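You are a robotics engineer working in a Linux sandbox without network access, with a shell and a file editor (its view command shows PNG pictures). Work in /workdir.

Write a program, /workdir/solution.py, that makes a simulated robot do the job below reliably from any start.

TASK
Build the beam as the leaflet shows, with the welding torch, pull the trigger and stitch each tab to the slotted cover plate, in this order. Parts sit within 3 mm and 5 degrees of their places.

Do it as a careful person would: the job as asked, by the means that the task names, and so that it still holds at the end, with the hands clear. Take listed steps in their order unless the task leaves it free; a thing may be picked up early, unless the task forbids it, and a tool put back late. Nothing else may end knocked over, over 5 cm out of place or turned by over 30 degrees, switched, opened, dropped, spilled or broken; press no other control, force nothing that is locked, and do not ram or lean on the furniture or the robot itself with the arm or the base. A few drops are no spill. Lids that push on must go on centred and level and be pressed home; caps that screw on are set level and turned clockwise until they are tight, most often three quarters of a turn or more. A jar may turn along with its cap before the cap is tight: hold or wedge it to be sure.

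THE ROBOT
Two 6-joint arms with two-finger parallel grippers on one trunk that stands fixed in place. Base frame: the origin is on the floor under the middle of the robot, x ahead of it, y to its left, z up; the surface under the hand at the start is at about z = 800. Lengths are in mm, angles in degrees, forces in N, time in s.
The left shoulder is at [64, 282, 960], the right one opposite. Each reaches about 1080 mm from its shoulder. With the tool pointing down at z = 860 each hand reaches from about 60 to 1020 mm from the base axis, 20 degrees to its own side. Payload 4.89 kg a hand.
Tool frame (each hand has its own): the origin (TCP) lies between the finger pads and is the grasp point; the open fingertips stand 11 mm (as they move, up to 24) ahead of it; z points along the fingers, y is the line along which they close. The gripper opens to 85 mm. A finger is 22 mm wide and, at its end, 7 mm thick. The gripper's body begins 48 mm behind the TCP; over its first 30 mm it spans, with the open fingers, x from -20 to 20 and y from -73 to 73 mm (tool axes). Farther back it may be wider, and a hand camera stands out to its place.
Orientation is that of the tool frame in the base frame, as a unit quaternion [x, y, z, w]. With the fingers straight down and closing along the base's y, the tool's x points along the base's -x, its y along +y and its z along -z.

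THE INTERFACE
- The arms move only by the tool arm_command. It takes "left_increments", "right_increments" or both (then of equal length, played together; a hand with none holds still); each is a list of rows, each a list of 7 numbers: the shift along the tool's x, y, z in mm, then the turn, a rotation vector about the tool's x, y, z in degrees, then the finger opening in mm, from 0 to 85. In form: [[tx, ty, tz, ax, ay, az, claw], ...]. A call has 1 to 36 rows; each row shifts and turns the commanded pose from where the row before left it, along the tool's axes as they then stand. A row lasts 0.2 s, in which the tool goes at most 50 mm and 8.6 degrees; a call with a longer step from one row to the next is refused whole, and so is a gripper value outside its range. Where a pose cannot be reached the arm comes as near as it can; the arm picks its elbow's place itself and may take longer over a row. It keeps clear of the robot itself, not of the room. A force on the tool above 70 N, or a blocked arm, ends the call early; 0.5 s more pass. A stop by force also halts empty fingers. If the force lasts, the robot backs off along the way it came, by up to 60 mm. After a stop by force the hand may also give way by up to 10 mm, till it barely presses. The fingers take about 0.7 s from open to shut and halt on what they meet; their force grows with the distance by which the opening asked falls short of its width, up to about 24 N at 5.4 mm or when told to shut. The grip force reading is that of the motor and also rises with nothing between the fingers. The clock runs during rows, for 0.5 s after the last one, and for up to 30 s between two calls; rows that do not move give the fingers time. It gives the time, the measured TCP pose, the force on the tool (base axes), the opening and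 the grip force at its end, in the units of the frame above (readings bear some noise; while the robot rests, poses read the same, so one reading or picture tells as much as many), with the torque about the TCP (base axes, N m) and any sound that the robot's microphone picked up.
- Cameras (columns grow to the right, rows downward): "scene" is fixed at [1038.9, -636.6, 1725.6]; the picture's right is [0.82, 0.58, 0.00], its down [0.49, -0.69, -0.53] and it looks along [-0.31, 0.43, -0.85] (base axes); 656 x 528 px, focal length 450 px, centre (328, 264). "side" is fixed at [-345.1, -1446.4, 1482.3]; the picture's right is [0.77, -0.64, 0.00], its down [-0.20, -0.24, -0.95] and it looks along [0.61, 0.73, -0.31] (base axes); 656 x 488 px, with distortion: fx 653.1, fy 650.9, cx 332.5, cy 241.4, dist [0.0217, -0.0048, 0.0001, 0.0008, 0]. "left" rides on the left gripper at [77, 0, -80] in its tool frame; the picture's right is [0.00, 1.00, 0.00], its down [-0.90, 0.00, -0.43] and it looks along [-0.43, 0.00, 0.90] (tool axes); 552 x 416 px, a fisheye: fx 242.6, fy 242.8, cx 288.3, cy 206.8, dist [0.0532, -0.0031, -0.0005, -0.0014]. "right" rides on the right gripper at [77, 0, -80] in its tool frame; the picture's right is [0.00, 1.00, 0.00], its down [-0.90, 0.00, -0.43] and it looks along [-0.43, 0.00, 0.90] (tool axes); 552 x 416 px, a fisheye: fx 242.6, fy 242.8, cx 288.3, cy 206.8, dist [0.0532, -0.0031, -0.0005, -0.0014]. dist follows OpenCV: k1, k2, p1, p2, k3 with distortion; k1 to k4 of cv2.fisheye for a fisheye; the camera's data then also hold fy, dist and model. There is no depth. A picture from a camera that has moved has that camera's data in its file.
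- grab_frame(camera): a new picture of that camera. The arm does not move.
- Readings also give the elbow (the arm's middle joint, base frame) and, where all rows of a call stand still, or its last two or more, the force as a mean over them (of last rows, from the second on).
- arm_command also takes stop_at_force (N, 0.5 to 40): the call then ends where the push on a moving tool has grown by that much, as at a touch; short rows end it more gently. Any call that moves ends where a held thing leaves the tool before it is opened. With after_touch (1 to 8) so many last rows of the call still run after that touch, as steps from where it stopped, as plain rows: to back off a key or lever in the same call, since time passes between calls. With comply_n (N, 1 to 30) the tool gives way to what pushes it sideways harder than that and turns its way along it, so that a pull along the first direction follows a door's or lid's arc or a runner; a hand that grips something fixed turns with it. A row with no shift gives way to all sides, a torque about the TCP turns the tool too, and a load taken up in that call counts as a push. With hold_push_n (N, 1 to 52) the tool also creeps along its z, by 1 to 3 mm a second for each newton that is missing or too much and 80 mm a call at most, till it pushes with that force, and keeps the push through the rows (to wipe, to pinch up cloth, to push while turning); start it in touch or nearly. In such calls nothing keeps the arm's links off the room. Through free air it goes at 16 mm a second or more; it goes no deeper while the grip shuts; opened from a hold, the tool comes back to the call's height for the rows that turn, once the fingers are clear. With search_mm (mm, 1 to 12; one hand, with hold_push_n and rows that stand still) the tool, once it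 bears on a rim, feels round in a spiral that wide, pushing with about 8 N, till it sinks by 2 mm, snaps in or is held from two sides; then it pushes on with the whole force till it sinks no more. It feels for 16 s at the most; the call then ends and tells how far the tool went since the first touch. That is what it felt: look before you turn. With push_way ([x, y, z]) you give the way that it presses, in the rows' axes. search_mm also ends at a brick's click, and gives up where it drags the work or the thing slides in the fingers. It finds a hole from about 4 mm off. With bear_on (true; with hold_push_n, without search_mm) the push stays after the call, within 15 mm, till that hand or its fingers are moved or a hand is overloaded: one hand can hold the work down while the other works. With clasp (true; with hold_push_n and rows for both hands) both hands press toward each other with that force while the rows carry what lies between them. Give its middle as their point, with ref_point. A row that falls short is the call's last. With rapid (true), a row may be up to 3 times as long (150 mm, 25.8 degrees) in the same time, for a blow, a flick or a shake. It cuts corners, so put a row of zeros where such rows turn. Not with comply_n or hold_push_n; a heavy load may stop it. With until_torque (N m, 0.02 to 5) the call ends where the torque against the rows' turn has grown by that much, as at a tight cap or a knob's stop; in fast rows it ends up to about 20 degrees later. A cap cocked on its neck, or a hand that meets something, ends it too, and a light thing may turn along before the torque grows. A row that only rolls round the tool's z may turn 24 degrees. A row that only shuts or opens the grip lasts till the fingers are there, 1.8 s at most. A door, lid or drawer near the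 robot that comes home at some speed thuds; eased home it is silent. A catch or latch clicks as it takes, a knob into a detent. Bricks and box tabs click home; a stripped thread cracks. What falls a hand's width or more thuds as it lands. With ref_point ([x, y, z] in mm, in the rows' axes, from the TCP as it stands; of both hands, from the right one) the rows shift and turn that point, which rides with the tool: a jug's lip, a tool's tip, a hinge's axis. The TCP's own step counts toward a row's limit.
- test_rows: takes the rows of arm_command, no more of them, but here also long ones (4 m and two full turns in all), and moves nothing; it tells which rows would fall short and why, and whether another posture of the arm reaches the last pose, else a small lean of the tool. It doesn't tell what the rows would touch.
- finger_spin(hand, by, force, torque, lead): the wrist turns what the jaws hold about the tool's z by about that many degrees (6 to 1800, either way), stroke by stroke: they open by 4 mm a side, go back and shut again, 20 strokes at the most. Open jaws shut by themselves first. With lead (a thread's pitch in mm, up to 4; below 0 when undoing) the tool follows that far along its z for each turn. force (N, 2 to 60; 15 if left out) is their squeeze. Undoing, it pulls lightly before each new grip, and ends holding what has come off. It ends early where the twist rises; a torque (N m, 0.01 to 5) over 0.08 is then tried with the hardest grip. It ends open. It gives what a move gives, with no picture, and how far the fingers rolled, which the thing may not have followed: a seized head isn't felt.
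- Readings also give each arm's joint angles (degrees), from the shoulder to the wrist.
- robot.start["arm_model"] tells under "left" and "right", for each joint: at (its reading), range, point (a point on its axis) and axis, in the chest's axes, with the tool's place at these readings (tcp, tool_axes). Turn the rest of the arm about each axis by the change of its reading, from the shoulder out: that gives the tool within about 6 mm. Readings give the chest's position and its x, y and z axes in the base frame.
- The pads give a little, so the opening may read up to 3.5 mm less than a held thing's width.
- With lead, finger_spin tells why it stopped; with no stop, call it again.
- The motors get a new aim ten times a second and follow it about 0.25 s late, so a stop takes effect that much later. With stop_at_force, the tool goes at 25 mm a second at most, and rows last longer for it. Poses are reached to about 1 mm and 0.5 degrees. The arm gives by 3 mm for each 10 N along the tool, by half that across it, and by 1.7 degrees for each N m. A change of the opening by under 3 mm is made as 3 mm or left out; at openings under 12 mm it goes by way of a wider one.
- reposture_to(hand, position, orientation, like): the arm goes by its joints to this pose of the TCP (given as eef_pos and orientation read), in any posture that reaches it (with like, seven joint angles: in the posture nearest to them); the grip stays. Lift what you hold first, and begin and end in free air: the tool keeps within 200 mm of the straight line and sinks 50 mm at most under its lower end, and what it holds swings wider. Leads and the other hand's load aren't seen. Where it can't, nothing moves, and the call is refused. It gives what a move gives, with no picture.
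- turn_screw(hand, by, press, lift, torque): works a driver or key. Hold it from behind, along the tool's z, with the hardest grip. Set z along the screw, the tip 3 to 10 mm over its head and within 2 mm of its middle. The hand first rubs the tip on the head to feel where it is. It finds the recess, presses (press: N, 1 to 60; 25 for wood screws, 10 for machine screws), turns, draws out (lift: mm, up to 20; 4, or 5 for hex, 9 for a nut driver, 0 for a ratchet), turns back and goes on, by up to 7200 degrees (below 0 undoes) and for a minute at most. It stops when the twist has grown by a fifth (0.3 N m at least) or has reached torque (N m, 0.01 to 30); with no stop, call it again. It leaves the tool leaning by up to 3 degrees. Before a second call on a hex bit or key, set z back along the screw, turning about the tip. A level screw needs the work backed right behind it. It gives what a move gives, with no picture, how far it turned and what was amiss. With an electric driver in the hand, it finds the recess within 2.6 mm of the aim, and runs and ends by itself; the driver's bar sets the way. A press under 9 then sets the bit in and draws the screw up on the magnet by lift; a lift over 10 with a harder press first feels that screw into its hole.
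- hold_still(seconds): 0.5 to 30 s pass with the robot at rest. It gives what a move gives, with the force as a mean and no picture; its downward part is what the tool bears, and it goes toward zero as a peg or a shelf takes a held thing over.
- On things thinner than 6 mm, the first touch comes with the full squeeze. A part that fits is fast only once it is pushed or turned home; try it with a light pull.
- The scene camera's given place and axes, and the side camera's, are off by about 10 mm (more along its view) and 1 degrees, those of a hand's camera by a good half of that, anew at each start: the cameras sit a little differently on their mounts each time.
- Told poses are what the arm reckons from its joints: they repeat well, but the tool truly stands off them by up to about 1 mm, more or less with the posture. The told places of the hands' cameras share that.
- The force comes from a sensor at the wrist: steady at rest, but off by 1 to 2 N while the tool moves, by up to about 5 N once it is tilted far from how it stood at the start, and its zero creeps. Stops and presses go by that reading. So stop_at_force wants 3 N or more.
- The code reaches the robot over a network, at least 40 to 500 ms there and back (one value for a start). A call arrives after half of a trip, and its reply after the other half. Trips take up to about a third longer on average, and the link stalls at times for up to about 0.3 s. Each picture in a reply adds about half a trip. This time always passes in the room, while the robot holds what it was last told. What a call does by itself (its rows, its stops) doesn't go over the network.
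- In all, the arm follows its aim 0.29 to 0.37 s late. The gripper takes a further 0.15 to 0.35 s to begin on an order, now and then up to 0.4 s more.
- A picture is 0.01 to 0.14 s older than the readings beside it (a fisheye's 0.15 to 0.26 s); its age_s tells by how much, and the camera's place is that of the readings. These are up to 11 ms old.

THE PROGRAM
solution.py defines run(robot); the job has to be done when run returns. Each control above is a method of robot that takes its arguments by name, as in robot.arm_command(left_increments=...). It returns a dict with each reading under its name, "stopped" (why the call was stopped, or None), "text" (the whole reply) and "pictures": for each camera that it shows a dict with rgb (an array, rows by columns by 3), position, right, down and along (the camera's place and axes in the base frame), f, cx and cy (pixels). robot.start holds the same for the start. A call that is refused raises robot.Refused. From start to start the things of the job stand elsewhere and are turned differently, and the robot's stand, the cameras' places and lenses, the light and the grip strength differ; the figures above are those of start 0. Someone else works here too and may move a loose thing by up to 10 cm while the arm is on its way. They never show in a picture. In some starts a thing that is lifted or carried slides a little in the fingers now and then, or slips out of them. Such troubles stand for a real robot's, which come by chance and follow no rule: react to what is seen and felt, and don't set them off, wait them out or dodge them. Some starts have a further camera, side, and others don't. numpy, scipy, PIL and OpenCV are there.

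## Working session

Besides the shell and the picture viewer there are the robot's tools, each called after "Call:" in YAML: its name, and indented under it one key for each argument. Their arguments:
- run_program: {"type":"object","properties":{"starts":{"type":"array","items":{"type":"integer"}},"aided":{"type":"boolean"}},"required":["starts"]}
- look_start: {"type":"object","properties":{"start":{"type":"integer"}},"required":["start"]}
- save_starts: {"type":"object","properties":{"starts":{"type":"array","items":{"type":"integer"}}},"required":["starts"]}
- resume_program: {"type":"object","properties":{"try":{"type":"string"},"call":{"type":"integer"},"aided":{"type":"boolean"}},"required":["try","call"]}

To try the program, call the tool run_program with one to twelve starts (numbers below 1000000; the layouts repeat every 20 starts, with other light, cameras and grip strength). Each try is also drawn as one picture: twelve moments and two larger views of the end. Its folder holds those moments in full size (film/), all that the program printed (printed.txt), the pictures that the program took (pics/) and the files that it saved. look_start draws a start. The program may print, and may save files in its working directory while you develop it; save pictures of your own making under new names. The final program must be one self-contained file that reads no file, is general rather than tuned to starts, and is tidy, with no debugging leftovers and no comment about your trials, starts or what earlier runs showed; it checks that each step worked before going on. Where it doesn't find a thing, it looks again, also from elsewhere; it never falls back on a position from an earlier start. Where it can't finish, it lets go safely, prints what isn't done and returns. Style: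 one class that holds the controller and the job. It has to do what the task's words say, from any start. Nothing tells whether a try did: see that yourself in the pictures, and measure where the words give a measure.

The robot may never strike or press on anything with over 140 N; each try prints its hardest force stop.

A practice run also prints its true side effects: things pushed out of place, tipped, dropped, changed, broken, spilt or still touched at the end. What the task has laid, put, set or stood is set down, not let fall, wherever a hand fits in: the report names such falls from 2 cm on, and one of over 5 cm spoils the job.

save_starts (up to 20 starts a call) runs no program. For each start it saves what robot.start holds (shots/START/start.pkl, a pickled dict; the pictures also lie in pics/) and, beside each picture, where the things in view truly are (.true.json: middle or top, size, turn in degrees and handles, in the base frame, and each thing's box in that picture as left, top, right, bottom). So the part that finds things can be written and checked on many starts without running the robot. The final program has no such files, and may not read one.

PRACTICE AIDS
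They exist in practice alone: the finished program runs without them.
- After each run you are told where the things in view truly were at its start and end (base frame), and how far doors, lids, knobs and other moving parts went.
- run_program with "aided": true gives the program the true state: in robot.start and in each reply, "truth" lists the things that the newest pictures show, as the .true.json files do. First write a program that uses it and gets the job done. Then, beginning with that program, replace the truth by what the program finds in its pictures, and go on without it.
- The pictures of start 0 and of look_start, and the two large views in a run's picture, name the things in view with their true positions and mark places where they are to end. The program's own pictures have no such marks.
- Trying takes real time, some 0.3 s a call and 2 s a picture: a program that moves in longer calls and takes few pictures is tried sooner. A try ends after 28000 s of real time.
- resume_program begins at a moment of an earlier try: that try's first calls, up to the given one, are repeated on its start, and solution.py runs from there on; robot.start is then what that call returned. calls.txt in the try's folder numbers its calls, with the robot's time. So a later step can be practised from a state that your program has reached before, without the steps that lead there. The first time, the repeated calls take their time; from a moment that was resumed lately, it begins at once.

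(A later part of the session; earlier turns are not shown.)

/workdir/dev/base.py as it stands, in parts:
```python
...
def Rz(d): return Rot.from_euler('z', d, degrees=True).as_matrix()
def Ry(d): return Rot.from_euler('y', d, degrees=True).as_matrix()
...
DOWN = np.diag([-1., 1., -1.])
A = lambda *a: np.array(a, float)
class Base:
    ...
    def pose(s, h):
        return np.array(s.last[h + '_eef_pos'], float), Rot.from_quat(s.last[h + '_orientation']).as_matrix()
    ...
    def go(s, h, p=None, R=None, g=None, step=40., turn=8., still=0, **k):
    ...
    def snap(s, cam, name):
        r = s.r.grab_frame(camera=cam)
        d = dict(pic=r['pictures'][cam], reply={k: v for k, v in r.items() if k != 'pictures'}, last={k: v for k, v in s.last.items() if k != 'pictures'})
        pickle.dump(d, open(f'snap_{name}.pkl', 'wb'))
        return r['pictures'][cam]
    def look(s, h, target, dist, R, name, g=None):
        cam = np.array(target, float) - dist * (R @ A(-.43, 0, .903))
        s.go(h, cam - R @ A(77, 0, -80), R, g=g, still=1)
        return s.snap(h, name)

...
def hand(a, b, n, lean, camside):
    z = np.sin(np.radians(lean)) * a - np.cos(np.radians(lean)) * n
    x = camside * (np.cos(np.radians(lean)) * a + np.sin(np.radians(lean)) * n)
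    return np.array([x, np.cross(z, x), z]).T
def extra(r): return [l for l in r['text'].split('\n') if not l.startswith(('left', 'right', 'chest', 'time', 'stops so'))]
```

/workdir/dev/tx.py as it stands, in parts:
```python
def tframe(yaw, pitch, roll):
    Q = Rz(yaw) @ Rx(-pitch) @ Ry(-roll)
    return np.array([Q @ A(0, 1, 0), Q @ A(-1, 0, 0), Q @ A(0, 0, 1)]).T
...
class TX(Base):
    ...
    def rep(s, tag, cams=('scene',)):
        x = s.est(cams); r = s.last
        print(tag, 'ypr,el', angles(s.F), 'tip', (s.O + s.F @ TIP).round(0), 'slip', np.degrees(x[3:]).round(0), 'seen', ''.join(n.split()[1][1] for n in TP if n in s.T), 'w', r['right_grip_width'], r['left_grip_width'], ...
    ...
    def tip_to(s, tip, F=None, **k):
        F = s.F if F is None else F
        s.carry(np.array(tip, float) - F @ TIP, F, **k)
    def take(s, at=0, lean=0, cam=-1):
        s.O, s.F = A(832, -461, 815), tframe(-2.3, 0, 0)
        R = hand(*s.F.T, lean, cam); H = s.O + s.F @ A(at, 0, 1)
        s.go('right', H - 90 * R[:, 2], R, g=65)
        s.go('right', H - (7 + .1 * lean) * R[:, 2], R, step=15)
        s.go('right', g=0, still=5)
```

View /workdir/runs/009_start0/film.png

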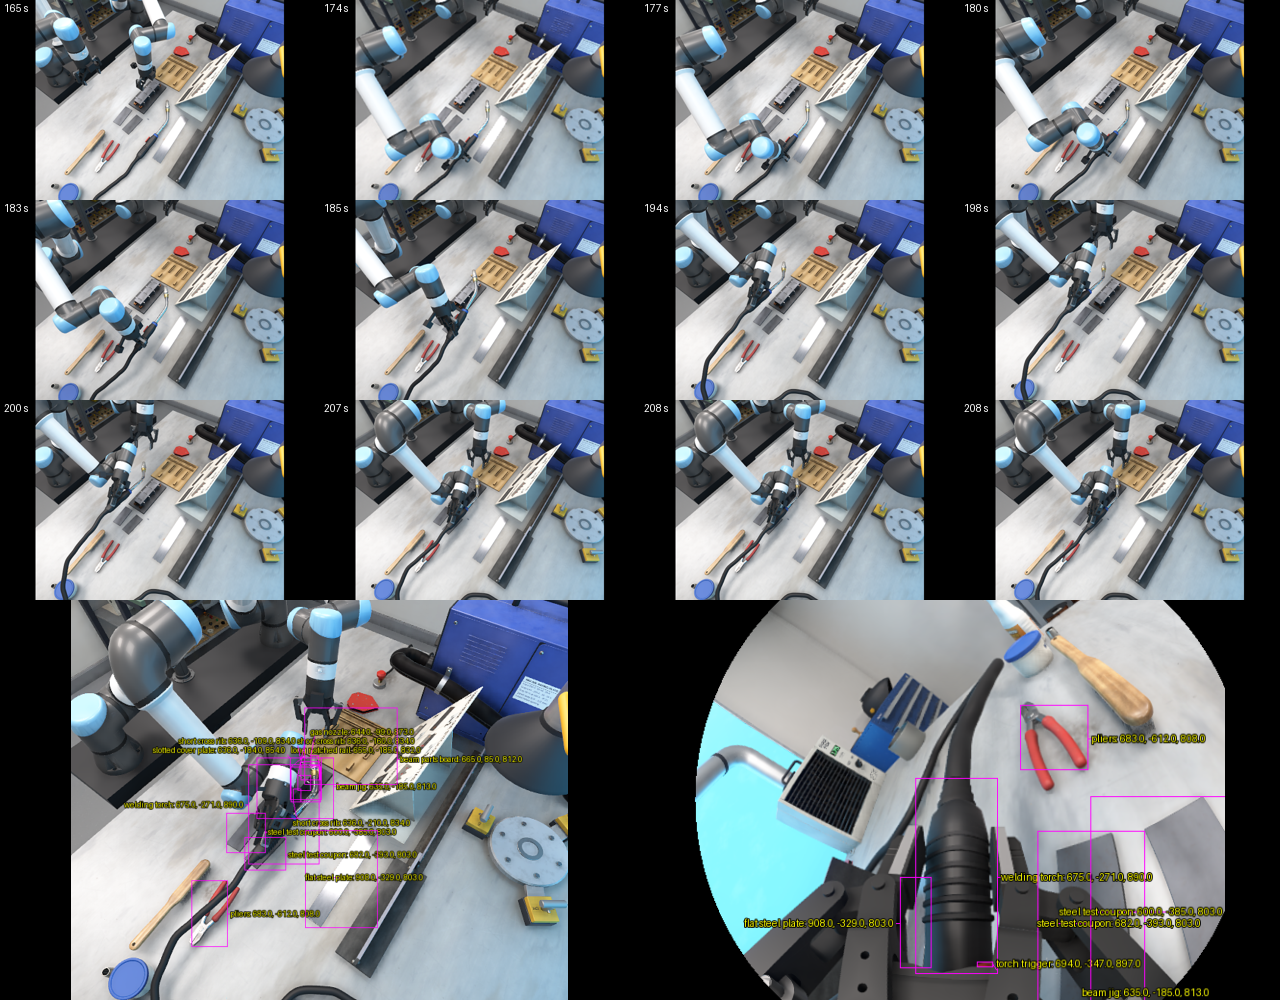

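```bash
cd /workdir; cat > dev/e9.py <<'EOF'
def run(robot):
    b = TX(robot); b.quiet = True
    b.take(-25, 20); b.rep('shut')
    b.tip_to((753, -144, 830), tframe(-2.3, 0, 0)); b.rep('lift')
    b.tip_to((753, -144, 845), tframe(-2.3, 0, 15)); b.rep('r15')
    b.tip_to((730, -130, 868), tframe(0, 0, 25)); b.rep('up')
    b.tip_to((690, -110, 868), tframe(0, 0, 25)); b.rep('over')
    for lean, cam in [(-20, 1), (-30, 1), (-50, -1), (-40, -1), (0, 1)]:
        R = hand(*b.F.T, lean, cam); T = b.O + b.F @ A(48, 4.5, 0)
        p0, R0 = b.aim['left']
        rows = b.rows(p0, R0, T - 150 * R[:, 2], R, 60, 400, 60) + b.rows(T - 150 * R[:, 2], R, T - 7 * R[:, 2], R, 60, 10)
        print(lean, cam, len(rows), robot.test_rows(left_increments=rows)['text'][:700])
EOF
cat dev/base.py dev/tx.py dev/e9.py > solution.py
```

```text
(no output)
```

Call:
resume_program:
  try: "runs/006_start0"
  call: 83
  aided: true

```text
start 0: the program ran to its end; ended at 188 s after 17 calls; force stops 0; side effects: none; picture: runs/010_start0/film.png
truly, at the start (base frame, mm): long notched rail middle [665.0, 197.0, 829.0], turned 0.0 degrees; long notched rail middle [665.0, 157.0, 829.0], turned 0.0 degrees; short cross rib middle [584.0, 87.0, 831.0], turned -90.0 degrees; short cross rib middle [638.0, 87.0, 831.0], turned -90.0 degrees; short cross rib middle [692.0, 87.0, 831.0], turned -90.0 degrees; short cross rib middle [746.0, 87.0, 831.0], turned -90.0 degrees; slotted cover plate middle [665.0, -9.0, 827.0], turned 0.0 degrees; welding torch middle [795.0, -341.0, 814.0], turned -144.0 degrees; trigger mode dial middle [780.0, 395.0, 1068.0], turned to 0.0 degrees (shut 0.0, open 70.0); current dial middle [780.0, 515.0, 1068.0], turned to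 100.0 degrees (shut 0.0, open 200.0); welding magnet middle [605.0, 276.0, 808.0], turned 10.0 degrees; steel test coupon middle [600.0, -385.0, 803.0], turned -86.0 degrees; magnetic earth clamp middle [595.0, 415.0, 831.0], turned -90.0 degrees; welder power switch middle [780.0, 530.0, 985.0], turned to 90.0 degrees (shut 0.0, open 90.0); beam jig middle [635.0, -185.0, 813.0], turned -90.0 degrees; steel test coupon middle [682.0, -393.0, 803.0], turned -94.0 degrees
truly, at the end (base frame, mm): long notched rail middle [615.0, -185.0, 832.0], turned -90.0 degrees; long notched rail middle [655.0, -185.0, 832.0], turned -90.0 degrees; short cross rib middle [636.0, -259.0, 834.0], turned 0.0 degrees; short cross rib middle [636.0, -210.0, 834.0], turned 0.0 degrees; short cross rib middle [636.0, -160.0, 834.0], turned 0.0 degrees; short cross rib middle [636.0, -109.0, 834.0], turned 0.0 degrees; slotted cover plate middle [636.0, -184.0, 854.0], turned -90.0 degrees; welding torch middle [731.0, -305.0, 898.0], turned -138.0 degrees; torch trigger middle [750.0, -381.0, 902.0], slid to -0.0 (shut 0.0, open 4.0); steel test coupon middle [682.0, -393.0, 803.0], turned -94.0 degrees; pliers middle [683.0, -612.0, 808.0], turned -82.0 degrees; steel test coupon middle [600.0, -385.0, 803.0], turned -86.0 degrees; flat steel plate middle [908.0, -329.0, 803.0], turned -88.0 degrees; wire brush middle [595.0, -650.0, 820.0], turned 93.0 degrees; magnetic earth clamp middle [595.0, 415.0, 831.0], turned -90.0 degrees; welding magnet middle [605.0, 276.0, 808.0], turned 10.0 degrees
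truly, parts that move: trigger mode dial turns from 0 (shut) to 70 (open) degrees: 0 at the start, 0 to 0 on the way, 0 at the end; current dial turns from 0 (shut) to 200 (open) degrees: 100 at the start, 100 to 100 on the way, 100 at the end; welder power switch turns from 0 (shut) to 90 (open) degrees: 90 at the start, 90 to 90 on the way, 90 at the end; torch trigger slides from 0 (shut) to 4 (open) mm: -0 at the start, -0 to -0 on the way, -0 at the end
shut ypr,el [-2.3  0.  -0.  -0. ] tip [ 752. -144.  812.] slip [ 0.  0. -0.] seen or w 35.6 85.1 F [-0.3, 1.4, 1.2] [0.2, -0.4, 0.5] Tq [0.03 0.04 0.06] trig -0.0 []
lift ypr,el [-2.4  2.8  0.   2.2] tip [ 754. -145.  812.] slip [-0.  3. -0.] seen or w 35.6 85.1 F [0.5, 0.3, -8.9] [0.2, -0.2, 0.4] Tq [0.04 0.27 0.03] trig -0.0 []
r15 ypr,el [-2.3  0.8 14.5  9.5] tip [ 752. -144.  841.] slip [0. 1. 0.] seen or w 35.6 85.1 F [-0.7, 0.3, -10.0] [0.2, -0.4, 0.4] Tq [0.02 0.05 0.01] trig -0.0 []
up ypr,el [ 1.3 -2.8 23.8 12.1] tip [ 722. -130.  886.] slip [ 1. -3. -0.] seen or w 35.6 85.1 F [-1.1, 0.7, -10.5] [0.4, -0.2, 0.1] Tq [ 0.08  0.05 -0.19] trig -0.0 []
over ypr,el [ 0.8 -2.2 23.8 12.6] tip [ 684. -110.  883.] slip [ 1. -2. -0.] seen or w 35.6 85.1 F [-1.0, 0.5, -9.5] [0.4, -0.2, 0.4] Tq [ 0.08  0.01 -0.08] trig -0.0 []
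-20 1 17 left hand would fall short: row 5, 6, 7, 8, 9, 10, 11, 12, 13, 14, 15, 16, 17 (row 5: joint 3 at its end (1 is at the shoulder); short by 10.0 mm and 0.0 degrees; no clear posture reaches the last pose from here)
-30 1 17 left hand would fall short: row 15, 16, 17 (row 15: joint 3 at its end (1 is at the shoulder); short by 10.0 mm and 0.0 degrees; no clear posture reaches the last pose from here)
-50 -1 17 every row is in reach
-40 -1 17 every row is in reach
0 1 17 left hand would fall short: row 2, 3, 4, 5, 6, 7, 8, 9, 10, 11, 12, 13, 14, 15, 16, 17 (row 2: joint 3 at its end (1 is at the shoulder); short by 130.0 mm and 16.0 degrees; no clear posture reaches the last pose from here)
```

```bash
cd /workdir; head -c 2500 runs/010_start0/printed.txt
```

```text
shut ypr,el [-2.3  0.  -0.  -0. ] tip [ 752. -144.  812.] slip [ 0.  0. -0.] seen or w 35.6 85.1 F [-0.3, 1.4, 1.2] [0.2, -0.4, 0.5] Tq [0.03 0.04 0.06] trig -0.0 []
lift ypr,el [-2.4  2.8  0.   2.2] tip [ 754. -145.  812.] slip [-0.  3. -0.] seen or w 35.6 85.1 F [0.5, 0.3, -8.9] [0.2, -0.2, 0.4] Tq [0.04 0.27 0.03] trig -0.0 []
r15 ypr,el [-2.3  0.8 14.5  9.5] tip [ 752. -144.  841.] slip [0. 1. 0.] seen or w 35.6 85.1 F [-0.7, 0.3, -10.0] [0.2, -0.4, 0.4] Tq [0.02 0.05 0.01] trig -0.0 []
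up ypr,el [ 1.3 -2.8 23.8 12.1] tip [ 722. -130.  886.] slip [ 1. -3. -0.] seen or w 35.6 85.1 F [-1.1, 0.7, -10.5] [0.4, -0.2, 0.1] Tq [ 0.08  0.05 -0.19] trig -0.0 []
over ypr,el [ 0.8 -2.2 23.8 12.6] tip [ 684. -110.  883.] slip [ 1. -2. -0.] seen or w 35.6 85.1 F [-1.0, 0.5, -9.5] [0.4, -0.2, 0.4] Tq [ 0.08  0.01 -0.08] trig -0.0 []
-20 1 17 left hand would fall short: row 5, 6, 7, 8, 9, 10, 11, 12, 13, 14, 15, 16, 17 (row 5: joint 3 at its end (1 is at the shoulder); short by 10.0 mm and 0.0 degrees; no clear posture reaches the last pose from here)
-30 1 17 left hand would fall short: row 15, 16, 17 (row 15: joint 3 at its end (1 is at the shoulder); short by 10.0 mm and 0.0 degrees; no clear posture reaches the last pose from here)
-50 -1 17 every row is in reach
-40 -1 17 every row is in reach
0 1 17 left hand would fall short: row 2, 3, 4, 5, 6, 7, 8, 9, 10, 11, 12, 13, 14, 15, 16, 17 (row 2: joint 3 at its end (1 is at the shoulder); short by 130.0 mm and 16.0 degrees; no clear posture reaches the last pose from here)
```

```bash
cd /workdir; cat > dev/e10.py <<'EOF'
def run(robot):
    b = TX(robot); b.quiet = True
    b.take(-25, 20)
    b.tip_to((753, -144, 830), tframe(-2.3, 0, 0))
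    b.tip_to((753, -144, 845), tframe(-2.3, 0, 15))
    b.tip_to((730, -130, 868), tframe(0, 0, 25)); b.rep('up')
    b.tip_to((636, -109, 885), tframe(0, 0, 30)); b.rep('over')
    R = hand(*b.F.T, -45, -1); T = b.O + b.F @ A(46, 4.5, 0)
    b.go('left', A(560, 0, 1080), R, g=65)
    b.go('left', T - 100 * R[:, 2], R, g=65); b.rep('left near', ('scene', 'left'))
    T = b.O + b.F @ A(46, 4.5, 0)
    b.go('left', T - 10 * R[:, 2], R, step=15, still=2); print(b.pose('left')[0] - b.aim['left'][0]); b.rep('left in', ('scene', 'left'))
    b.go('left', g=50, still=2)
    b.tip_to((636, -109, 875), hands=('left', 'right'), still=2); b.rep('down', ('scene', 'left'))
    b.go('left', g=0, still=4); b.rep('pressed', ('scene', 'left'))
    for z in (870, 866, 863, 860):
        b.tip_to((636, -109, z), hands=('left', 'right'), still=5); print(extra(b.last)); b.rep('z%d' % z, ('scene', 'side'))
    b.snap('scene', 'a'); b.snap('side', 'as')
    b.tip_to((636, -109, 885), hands=('left', 'right'), still=2); print(extra(b.last))
    b.go('left', g=60, still=4); b.rep('open')
    b.go('left', b.aim['left'][0] - 100 * R[:, 2])
    b.go('left', A(560, 0, 1080), R, g=85)
    b.look('left', (635, -130, 857), 170, Rz(-90) @ Ry(-20) @ DOWN, 'bead')
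    b.go('left', A(500, 150, 1080), DOWN)
    b.look('left', (790, 440, 1080), 330, Rz(40) @ Ry(-50) @ DOWN, 'panel')
EOF
cat dev/base.py dev/tx.py dev/e10.py > solution.py
```

```text
(no output)
```

Call:
resume_program:
  try: "runs/006_start0"
  call: 83
  aided: true

```text
start 0: the program ran to its end; ended at 239 s after 47 calls; force stops 0; side effects: none; picture: runs/011_start0/film.png
truly, at the start (base frame, mm): long notched rail middle [665.0, 197.0, 829.0], turned 0.0 degrees; long notched rail middle [665.0, 157.0, 829.0], turned 0.0 degrees; short cross rib middle [584.0, 87.0, 831.0], turned -90.0 degrees; short cross rib middle [638.0, 87.0, 831.0], turned -90.0 degrees; short cross rib middle [692.0, 87.0, 831.0], turned -90.0 degrees; short cross rib middle [746.0, 87.0, 831.0], turned -90.0 degrees; slotted cover plate middle [665.0, -9.0, 827.0], turned 0.0 degrees; welding torch middle [795.0, -341.0, 814.0], turned -144.0 degrees; trigger mode dial middle [780.0, 395.0, 1068.0], turned to 0.0 degrees (shut 0.0, open 70.0); current dial middle [780.0, 515.0, 1068.0], turned to 100.0 degrees (shut 0.0, open 200.0); welding magnet middle [605.0, 276.0, 808.0], turned 10.0 degrees; steel test coupon middle [600.0, -385.0, 803.0], turned -86.0 degrees; magnetic earth clamp middle [595.0, 415.0, 831.0], turned -90.0 degrees; welder power switch middle [780.0, 530.0, 985.0], turned to 90.0 degrees (shut 0.0, open 90.0); beam jig middle [635.0, -185.0, 813.0], turned -90.0 degrees; steel test coupon middle [682.0, -393.0, 803.0], turned -94.0 degrees
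truly, at the end (base frame, mm): long notched rail middle [615.0, -185.0, 832.0], turned -90.0 degrees; long notched rail middle [655.0, -185.0, 832.0], turned -90.0 degrees; short cross rib middle [636.0, -259.0, 834.0], turned 0.0 degrees; short cross rib middle [636.0, -210.0, 834.0], turned 0.0 degrees; short cross rib middle [636.0, -160.0, 834.0], turned 0.0 degrees; short cross rib middle [636.0, -109.0, 834.0], turned 0.0 degrees; slotted cover plate middle [636.0, -184.0, 854.0], turned -90.0 degrees; welding torch middle [694.0, -303.0, 886.0], turned -137.0 degrees; torch trigger middle [716.0, -378.0, 888.0], slid to -0.0 (shut 0.0, open 4.0); steel test coupon middle [682.0, -393.0, 803.0], turned -94.0 degrees; steel test coupon middle [600.0, -385.0, 803.0], turned -86.0 degrees; pliers middle [683.0, -612.0, 808.0], turned -82.0 degrees; trigger mode dial middle [780.0, 395.0, 1068.0], turned to 0.0 degrees (shut 0.0, open 70.0); wire brush middle [595.0, -650.0, 820.0], turned 93.0 degrees; flat steel plate middle [908.0, -329.0, 803.0], turned -88.0 degrees; current dial middle [780.0, 515.0, 1068.0], turned to 100.0 degrees (shut 0.0, open 200.0)
truly, parts that move: trigger mode dial turns from 0 (shut) to 70 (open) degrees: 0 at the start, 0 to 0 on the way, 0 at the end; current dial turns from 0 (shut) to 200 (open) degrees: 100 at the start, 100 to 100 on the way, 100 at the end; welder power switch turns from 0 (shut) to 90 (open) degrees: 90 at the start, 90 to 90 on the way, 90 at the end; torch trigger slides from 0 (shut) to 4 (open) mm: -0 at the start, -0 to 4 on the way, -0 at the end
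up ypr,el [ 1.1 -2.2 23.3 12.3] tip [ 724. -130.  880.] slip [ 2. -2.  0.] seen or w 35.6 85.1 F [-1.3, -0.1, -10.3] [0.1, -0.2, 0.3] Tq [ 0.02 -0.   -0.2 ] trig -0.0 []
over ypr,el [ 4.5 -6.8 27.4 10.8] tip [ 608. -114.  928.] slip [ 3. -8.  1.] seen or w 35.6 85.1 F [-0.1, 0.3, -9.6] [0.1, 0.1, 0.3] Tq [0.11 0.01 0.12] trig -0.0 []
left near ypr,el [ 4.7 -7.8 27.4 10. ] tip [ 607. -114.  933.] slip [ 0. -1. -0.] seen oro w 35.6 65.2 F [-0.3, 1.0, -9.0] [0.8, 0.7, 0.0] Tq [0.14 0.09 0.14] trig -0.0 []
[-1.82158496 -1.06443414  0.50950428]
left in ypr,el [ 4.7 -7.8 27.4 10. ] tip [ 607. -114.  933.] slip [-0. -0. -0.] seen oro w 35.6 65.2 F [0.2, 0.2, -9.3] [0.6, 0.5, -0.1] Tq [ 0.16 -0.    0.13] trig -0.0 []
down ypr,el [ 3.  -5.4 25.2 10.8] tip [ 644. -106.  864.] slip [ 2.  3. -1.] seen oro w 35.6 50.4 F [-1.6, 1.9, -7.0] [1.0, -0.1, 0.3] Tq [ 0.12  0.19 -0.06] trig -0.0 []
pressed ypr,el [ 3.3 -5.6 25.2 10.6] tip [ 641. -107.  864.] slip [-0. -0.  0.] seen oro w 35.6 39.5 F [-7.2, 1.3, -9.9] [7.3, 0.5, 3.4] Tq [-0.02  0.07  0.14] trig 4.0 ['heard: click']
[]
z870 ypr,el [ 3.3 -5.  24.6 10.7] tip [ 636. -109.  867.] slip [1. 0. 0.] seen oro w 35.6 39.5 F [-6.6, 0.8, -11.1] [7.0, 0.7, 2.1] Tq [0.02 0.11 0.38] trig 4.0 []
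[]
z866 ypr,el [ 3.4 -4.8 24.6 10.9] tip [ 636. -110.  865.] slip [-0.  0.  0.] seen oro w 35.6 39.5 F [-6.9, 1.6, -10.5] [7.1, 0.1, 2.2] Tq [-0.12  0.31  0.35] trig 4.0 []
[]
z863 ypr,el [ 3.2 -5.  24.6 10.7] tip [ 637. -108.  864.] slip [ 0. -0. -0.] seen oro w 35.6 39.5 F [-5.6, 0.1, -8.4] [5.9, 1.4, 1.5] Tq [0.33 0.03 0.16] trig 4.0 []
[]
z860 ypr,el [ 3.5 -5.6 24.7 10.3] tip [ 635. -109.  864.] slip [-0. -1. -0.] seen oro w 35.6 39.5 F [-7.2, 1.5, -9.1] [8.2, 1.3, 3.9] Tq [ 0.22 -0.05  0.11] trig 4.0 []
[]
open ypr,el [ 3.2 -5.2 24.6 10.6] tip [ 639. -109.  882.] slip [ 0.  0. -0.] seen oro w 35.6 60.5 F [-0.9, 0.3, -8.8] [1.2, 0.7, 0.0] Tq [0.06 0.23 0.07] trig -0.0 []
```

```bash
cd /workdir; ls runs runs/011_start0; cat dev/base.py dev/tx.py dev/e10.py; cat dev/vis.py
```

```text
runs:
002_start0
003_start0
004_start0
005_start0
006_start0
007_start0
008_start0
009_start0
010_start0
011_start0

runs/011_start0:
calls.txt
film
film.png
pics
printed.txt
snap_a.pkl
snap_as.pkl
snap_bead.pkl
snap_panel.pkl
solution.py
import numpy as np, cv2, pickle, time
from scipy.spatial.transform import Rotation as Rot

def Rz(d): return Rot.from_euler('z', d, degrees=True).as_matrix()
def Ry(d): return Rot.from_euler('y', d, degrees=True).as_matrix()
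def Rx(d): return Rot.from_euler('x', d, degrees=True).as_matrix()
DOWN = np.diag([-1., 1., -1.])
A = lambda *a: np.array(a, float)

class Base:
    def __init__(s, robot):
        s.r = robot
        s.last = robot.start
        s.grip = {h: min(85., s.last[h + '_grip_width']) for h in ('left', 'right')}
        s.n = 0
        s.aim = {h: s.pose(h) for h in ('left', 'right')}
        s.quiet = False
    def pose(s, h):
        return np.array(s.last[h + '_eef_pos'], float), Rot.from_quat(s.last[h + '_orientation']).as_matrix()
    def rows(s, p0, R0, p1, R1, g, step=40., turn=8.):
        rv = Rot.from_matrix(R0.T @ R1).as_rotvec(degrees=True)
        n = int(max(1, np.ceil(np.linalg.norm(p1 - p0) / step), np.ceil(np.linalg.norm(rv) / turn)))
        out = []; R = R0
        for i in range(n):
            out.append([*(R.T @ (p1 - p0) / n), *(rv / n), g])
            R = R @ Rot.from_rotvec(rv / n, degrees=True).as_matrix()
        return [[float(x) for x in r] for r in out]
    def cmd(s, h, rows, **k):
        for i in range(0, len(rows), 36):
            s.last = s.r.arm_command(**{h + '_increments': rows[i:i + 36]}, **k)
            if s.last['stopped']: print('STOP', s.last['stopped']); break
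        return s.last
    def go(s, h, p=None, R=None, g=None, step=40., turn=8., still=0, **k):
        p0, R0 = s.aim[h]
        p = p0 if p is None else np.array(p, float); R = R0 if R is None else R
        if g is not None: s.grip[h] = g
        rows = s.rows(p0, R0, p, R, s.grip[h], step, turn) + [[0, 0, 0, 0, 0, 0, s.grip[h]]] * still
        s.cmd(h, rows, **k)
        p1, R1 = s.pose(h)
        st = s.last['stopped']
        if not st: s.aim[h] = (p, R)
        elif 'on the row' in st:
            u = (p - p0) / (np.linalg.norm(p - p0) + 1e-9); s.aim[h] = (p0 + u * (u @ (p1 - p0)), R if np.allclose(R, R0) else R1)
        else: s.aim[h] = (p1, R1)
        if not s.quiet or st: print('go', h, p.round(1), 'err', (p1 - p).round(2), Rot.from_matrix(R1 @ R.T).as_rotvec(degrees=True).round(2), 'F', s.last[h + '_force'], 'w', s.last[h + '_grip_width'], 't', s.last['time_s'])
        return s.last
    def snap(s, cam, name):
        r = s.r.grab_frame(camera=cam)
        d = dict(pic=r['pictures'][cam], reply={k: v for k, v in r.items() if k != 'pictures'}, last={k: v for k, v in s.last.items() if k != 'pictures'})
        pickle.dump(d, open(f'snap_{name}.pkl', 'wb'))
        return r['pictures'][cam]
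    def look(s, h, target, dist, R, name, g=None):
        cam = np.array(target, float) - dist * (R @ A(-.43, 0, .903))
        s.go(h, cam - R @ A(77, 0, -80), R, g=g, still=1)
        return s.snap(h, name)

def torch_frame(yaw, gam, roll):
    Q = Rz(yaw) @ Ry(-roll) @ Rz(gam)
    return Q @ A(0, 1, 0), Q @ A(-1, 0, 0), Q @ A(0, 0, 1)
def hand(a, b, n, lean, camside):
    z = np.sin(np.radians(lean)) * a - np.cos(np.radians(lean)) * n
    x = camside * (np.cos(np.radians(lean)) * a + np.sin(np.radians(lean)) * n)
    return np.array([x, np.cross(z, x), z]).T
def extra(r): return [l for l in r['text'].split('\n') if not l.startswith(('left', 'right', 'chest', 'time', 'stops so'))]

def tframe(yaw, pitch, roll):
    Q = Rz(yaw) @ Rx(-pitch) @ Ry(-roll)
    return np.array([Q @ A(0, 1, 0), Q @ A(-1, 0, 0), Q @ A(0, 0, 1)]).T
TP = {'welding torch': A(118.4, 41.8, -1), 'torch trigger': A(43.1, 22.7, 0), 'gas nozzle': A(291.3, 73.7, -2)}
TIP = A(313.6, 91.3, -2.5)
def angles(F):
    a, b, n = F.T
    yaw = np.degrees(np.arctan2(-a[0], a[1])); pitch = -np.degrees(np.arcsin(a[2]))
    roll = np.degrees(np.arctan2(-b[2], n[2]))
    d = F @ A(np.cos(np.radians(38)), np.sin(np.radians(38)), 0)
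    return np.round([yaw, pitch, roll, -np.degrees(np.arcsin(d[2]))], 1)
class TX(Base):
    def est(s, cams=('scene',)):
        from scipy.optimize import least_squares
        T = {}
        for c in cams:
            for t in s.r.grab_frame(camera=c)['truth']: T[t['name']] = t
        s.T = T
        def res(x):
            F = s.F @ Rot.from_rotvec(x[3:]).as_matrix(); o = s.O + x[:3]; r = [x[3:] * .5]
            for n, p in TP.items():
                if n in T:
                    if n == 'torch trigger': p = p - A(0, T[n]['now'], 0)
                    r.append(o + F @ p - T[n]['centre'])
                    if 'axis' in T[n]: r.append(100 * (F @ A(0, -1, .04) - T[n]['axis']))
                    if 'handles' in T[n]: r.append(o - T[n]['handles'][0])
            if 'welding torch' in T:
                d = F @ A(.788, .616, -.017); r.append([30 * (np.arccos(-d[2] * -1) - np.radians(T['welding torch']['tilt'])) * 0])
            return np.concatenate(r)
        x = least_squares(res, np.zeros(6)).x
        s.O = s.O + x[:3]; s.F = s.F @ Rot.from_rotvec(x[3:]).as_matrix()
        return x
    def rep(s, tag, cams=('scene',)):
        x = s.est(cams); r = s.last
        print(tag, 'ypr,el', angles(s.F), 'tip', (s.O + s.F @ TIP).round(0), 'slip', np.degrees(x[3:]).round(0), 'seen', ''.join(n.split()[1][1] for n in TP if n in s.T), 'w', r['right_grip_width'], r['left_grip_width'], 'F', r['right_force'], r['left_force'], 'Tq', (s.F.T @ np.array(r['right_torque'])).round(2), 'trig', s.T.get('torch trigger', {}).get('now'), extra(r))
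    def carry(s, O, F, hands=('right',), step=10, turn=3, n=None, still=0, grips=None, **k):
        rv = Rot.from_matrix(F @ s.F.T).as_rotvec()
        t0, t1 = s.O + s.F @ TIP, O + F @ TIP
        n = n or int(max(1, np.ceil(max(np.linalg.norm(O - s.O), np.linalg.norm(t1 - t0)) / step), np.ceil(np.degrees(np.linalg.norm(rv)) / turn)))
        rows = {}
        for h in hands:
            p0, R0 = s.aim[h]; p, R = p0, R0; rows[h] = []
            for i in range(1, n + 1):
                Q = Rot.from_rotvec(rv * i / n).as_matrix()
                q = t0 + (t1 - t0) * i / n + Q @ (p0 - t0); S = Q @ R0
                rows[h].append([float(v) for v in [*(R.T @ (q - p)), *Rot.from_matrix(R.T @ S).as_rotvec(degrees=True), s.grip[h]]]); p, R = q, S
            rows[h] += [[0, 0, 0, 0, 0, 0, s.grip[h]]] * still
            s.aim[h] = (p, R)
        for i in range(0, n + still, 36):
            s.last = s.r.arm_command(**{h + '_increments': rows[h][i:i + 36] for h in hands}, **k)
            if s.last['stopped']:
                print('STOP', s.last['stopped'])
                for h in hands: s.aim[h] = s.pose(h)
                break
        for h in hands:
            e = np.linalg.norm(s.pose(h)[0] - s.aim[h][0])
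            if e > 4: print('off', h, round(e, 1), extra(s.last))
        s.O, s.F = O, F
    def tip_to(s, tip, F=None, **k):
        F = s.F if F is None else F
        s.carry(np.array(tip, float) - F @ TIP, F, **k)
    def take(s, at=0, lean=0, cam=-1):
        s.O, s.F = A(832, -461, 815), tframe(-2.3, 0, 0)
        R = hand(*s.F.T, lean, cam); H = s.O + s.F @ A(at, 0, 1)
        s.go('right', H - 90 * R[:, 2], R, g=65)
        s.go('right', H - (7 + .1 * lean) * R[:, 2], R, step=15)
        s.go('right', g=0, still=5)
def run(robot):
    b = TX(robot); b.quiet = True
    b.take(-25, 20)
    b.tip_to((753, -144, 830), tframe(-2.3, 0, 0))
    b.tip_to((753, -144, 845), tframe(-2.3, 0, 15))
    b.tip_to((730, -130, 868), tframe(0, 0, 25)); b.rep('up')
    b.tip_to((636, -109, 885), tframe(0, 0, 30)); b.rep('over')
    R = hand(*b.F.T, -45, -1); T = b.O + b.F @ A(46, 4.5, 0)
    b.go('left', A(560, 0, 1080), R, g=65)
    b.go('left', T - 100 * R[:, 2], R, g=65); b.rep('left near', ('scene', 'left'))
    T = b.O + b.F @ A(46, 4.5, 0)
    b.go('left', T - 10 * R[:, 2], R, step=15, still=2); print(b.pose('left')[0] - b.aim['left'][0]); b.rep('left in', ('scene', 'left'))
    b.go('left', g=50, still=2)
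    b.tip_to((636, -109, 875), hands=('left', 'right'), still=2); b.rep('down', ('scene', 'left'))
    b.go('left', g=0, still=4); b.rep('pressed', ('scene', 'left'))
    for z in (870, 866, 863, 860):
        b.tip_to((636, -109, z), hands=('left', 'right'), still=5); print(extra(b.last)); b.rep('z%d' % z, ('scene', 'side'))
    b.snap('scene', 'a'); b.snap('side', 'as')
    b.tip_to((636, -109, 885), hands=('left', 'right'), still=2); print(extra(b.last))
    b.go('left', g=60, still=4); b.rep('open')
    b.go('left', b.aim['left'][0] - 100 * R[:, 2])
    b.go('left', A(560, 0, 1080), R, g=85)
    b.look('left', (635, -130, 857), 170, Rz(-90) @ Ry(-20) @ DOWN, 'bead')
    b.go('left', A(500, 150, 1080), DOWN)
    b.look('left', (790, 440, 1080), 330, Rz(40) @ Ry(-50) @ DOWN, 'panel')
import numpy as np, cv2, pickle, json
from PIL import Image
def load(run,name):
    return pickle.load(open(f'/workdir/runs/{run}/snap_{name}.pkl','rb'))
def loadpic(path):
    d=json.load(open(path+'.json')); d={k:(np.array(v) if isinstance(v,list) else v) for k,v in d.items()}
    d['rgb']=np.array(Image.open(path+'.png').convert('RGB')); return d
def proj(p,P):
    P=np.asarray(P,float); d=P-np.asarray(p['position'])
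    x,y,z=d@np.asarray(p['right']),d@np.asarray(p['down']),d@np.asarray(p['along'])
    fy=p.get('fy',p['f'])
    if p.get('model')=='fisheye':
        r=np.hypot(x,y); th=np.arctan2(r,z); k=p['dist']; t2=th*th
        td=th*(1+t2*(k[0]+t2*(k[1]+t2*(k[2]+t2*k[3])))); s=td/np.maximum(r,1e-9)
        return np.stack([p['cx']+p['f']*x*s,p['cy']+fy*y*s],-1)
    x,y=x/z,y/z
    if 'dist' in p:
        k=p['dist']; r2=x*x+y*y; s=1+r2*(k[0]+r2*(k[1]+r2*k[4]))
        x,y=x*s+2*k[2]*x*y+k[3]*(r2+2*x*x),y*s+k[2]*(r2+2*y*y)+2*k[3]*x*y
    return np.stack([p['cx']+p['f']*x,p['cy']+fy*y],-1)
def ortho(p,o,u,v,ur,vr,s=4):
    U,V=np.meshgrid(np.arange(ur[0],ur[1],1/s),np.arange(vr[0],vr[1],1/s))
    P=np.asarray(o,float)+U[...,None]*np.asarray(u,float)+V[...,None]*np.asarray(v,float)
    q=proj(p,P).astype(np.float32)
    return cv2.remap(p['rgb'],q[...,0],q[...,1],cv2.INTER_CUBIC)
def grid(ims,cols,out,scale=1):
    ims=[cv2.resize(i,None,fx=scale,fy=scale,interpolation=cv2.INTER_CUBIC) if scale!=1 else i for i in ims]
    h=max(i.shape[0] for i in ims); w=max(i.shape[1] for i in ims); rows=(len(ims)+cols-1)//cols
    W=np.zeros((h*rows,w*cols,3),np.uint8)
    for k,i in enumerate(ims): W[h*(k//cols):h*(k//cols)+i.shape[0],w*(k%cols):w*(k%cols)+i.shape[1]]=i
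    Image.fromarray(W).save('/workdir/pics/'+out)
def ruled(im,ur,vr,s,step=10):
    im=im.copy()
    for u in np.arange(np.ceil(ur[0]/step)*step,ur[1],step):
        x=int(round((u-ur[0])*s)); cv2.line(im,(x,0),(x,8),(255,255,0),1); cv2.putText(im,str(int(u)),(x-10,20),0,0.35,(255,255,0),1)
    for v in np.arange(np.ceil(vr[0]/step)*step,vr[1],step):
        y=int(round((v-vr[0])*s)); cv2.line(im,(0,y),(8,y),(255,255,0),1); cv2.putText(im,str(int(v)),(10,y+4),0,0.35,(255,255,0),1)
    return im
def ro(p,o,u,v,ur,vr,s=4,step=10,gain=1):
    im=ortho(p,o,u,v,ur,vr,s)
    if gain!=1: im=(255*(im/255.)**(1/gain)).astype(np.uint8)
    return ruled(im,ur,vr,s,step)
```

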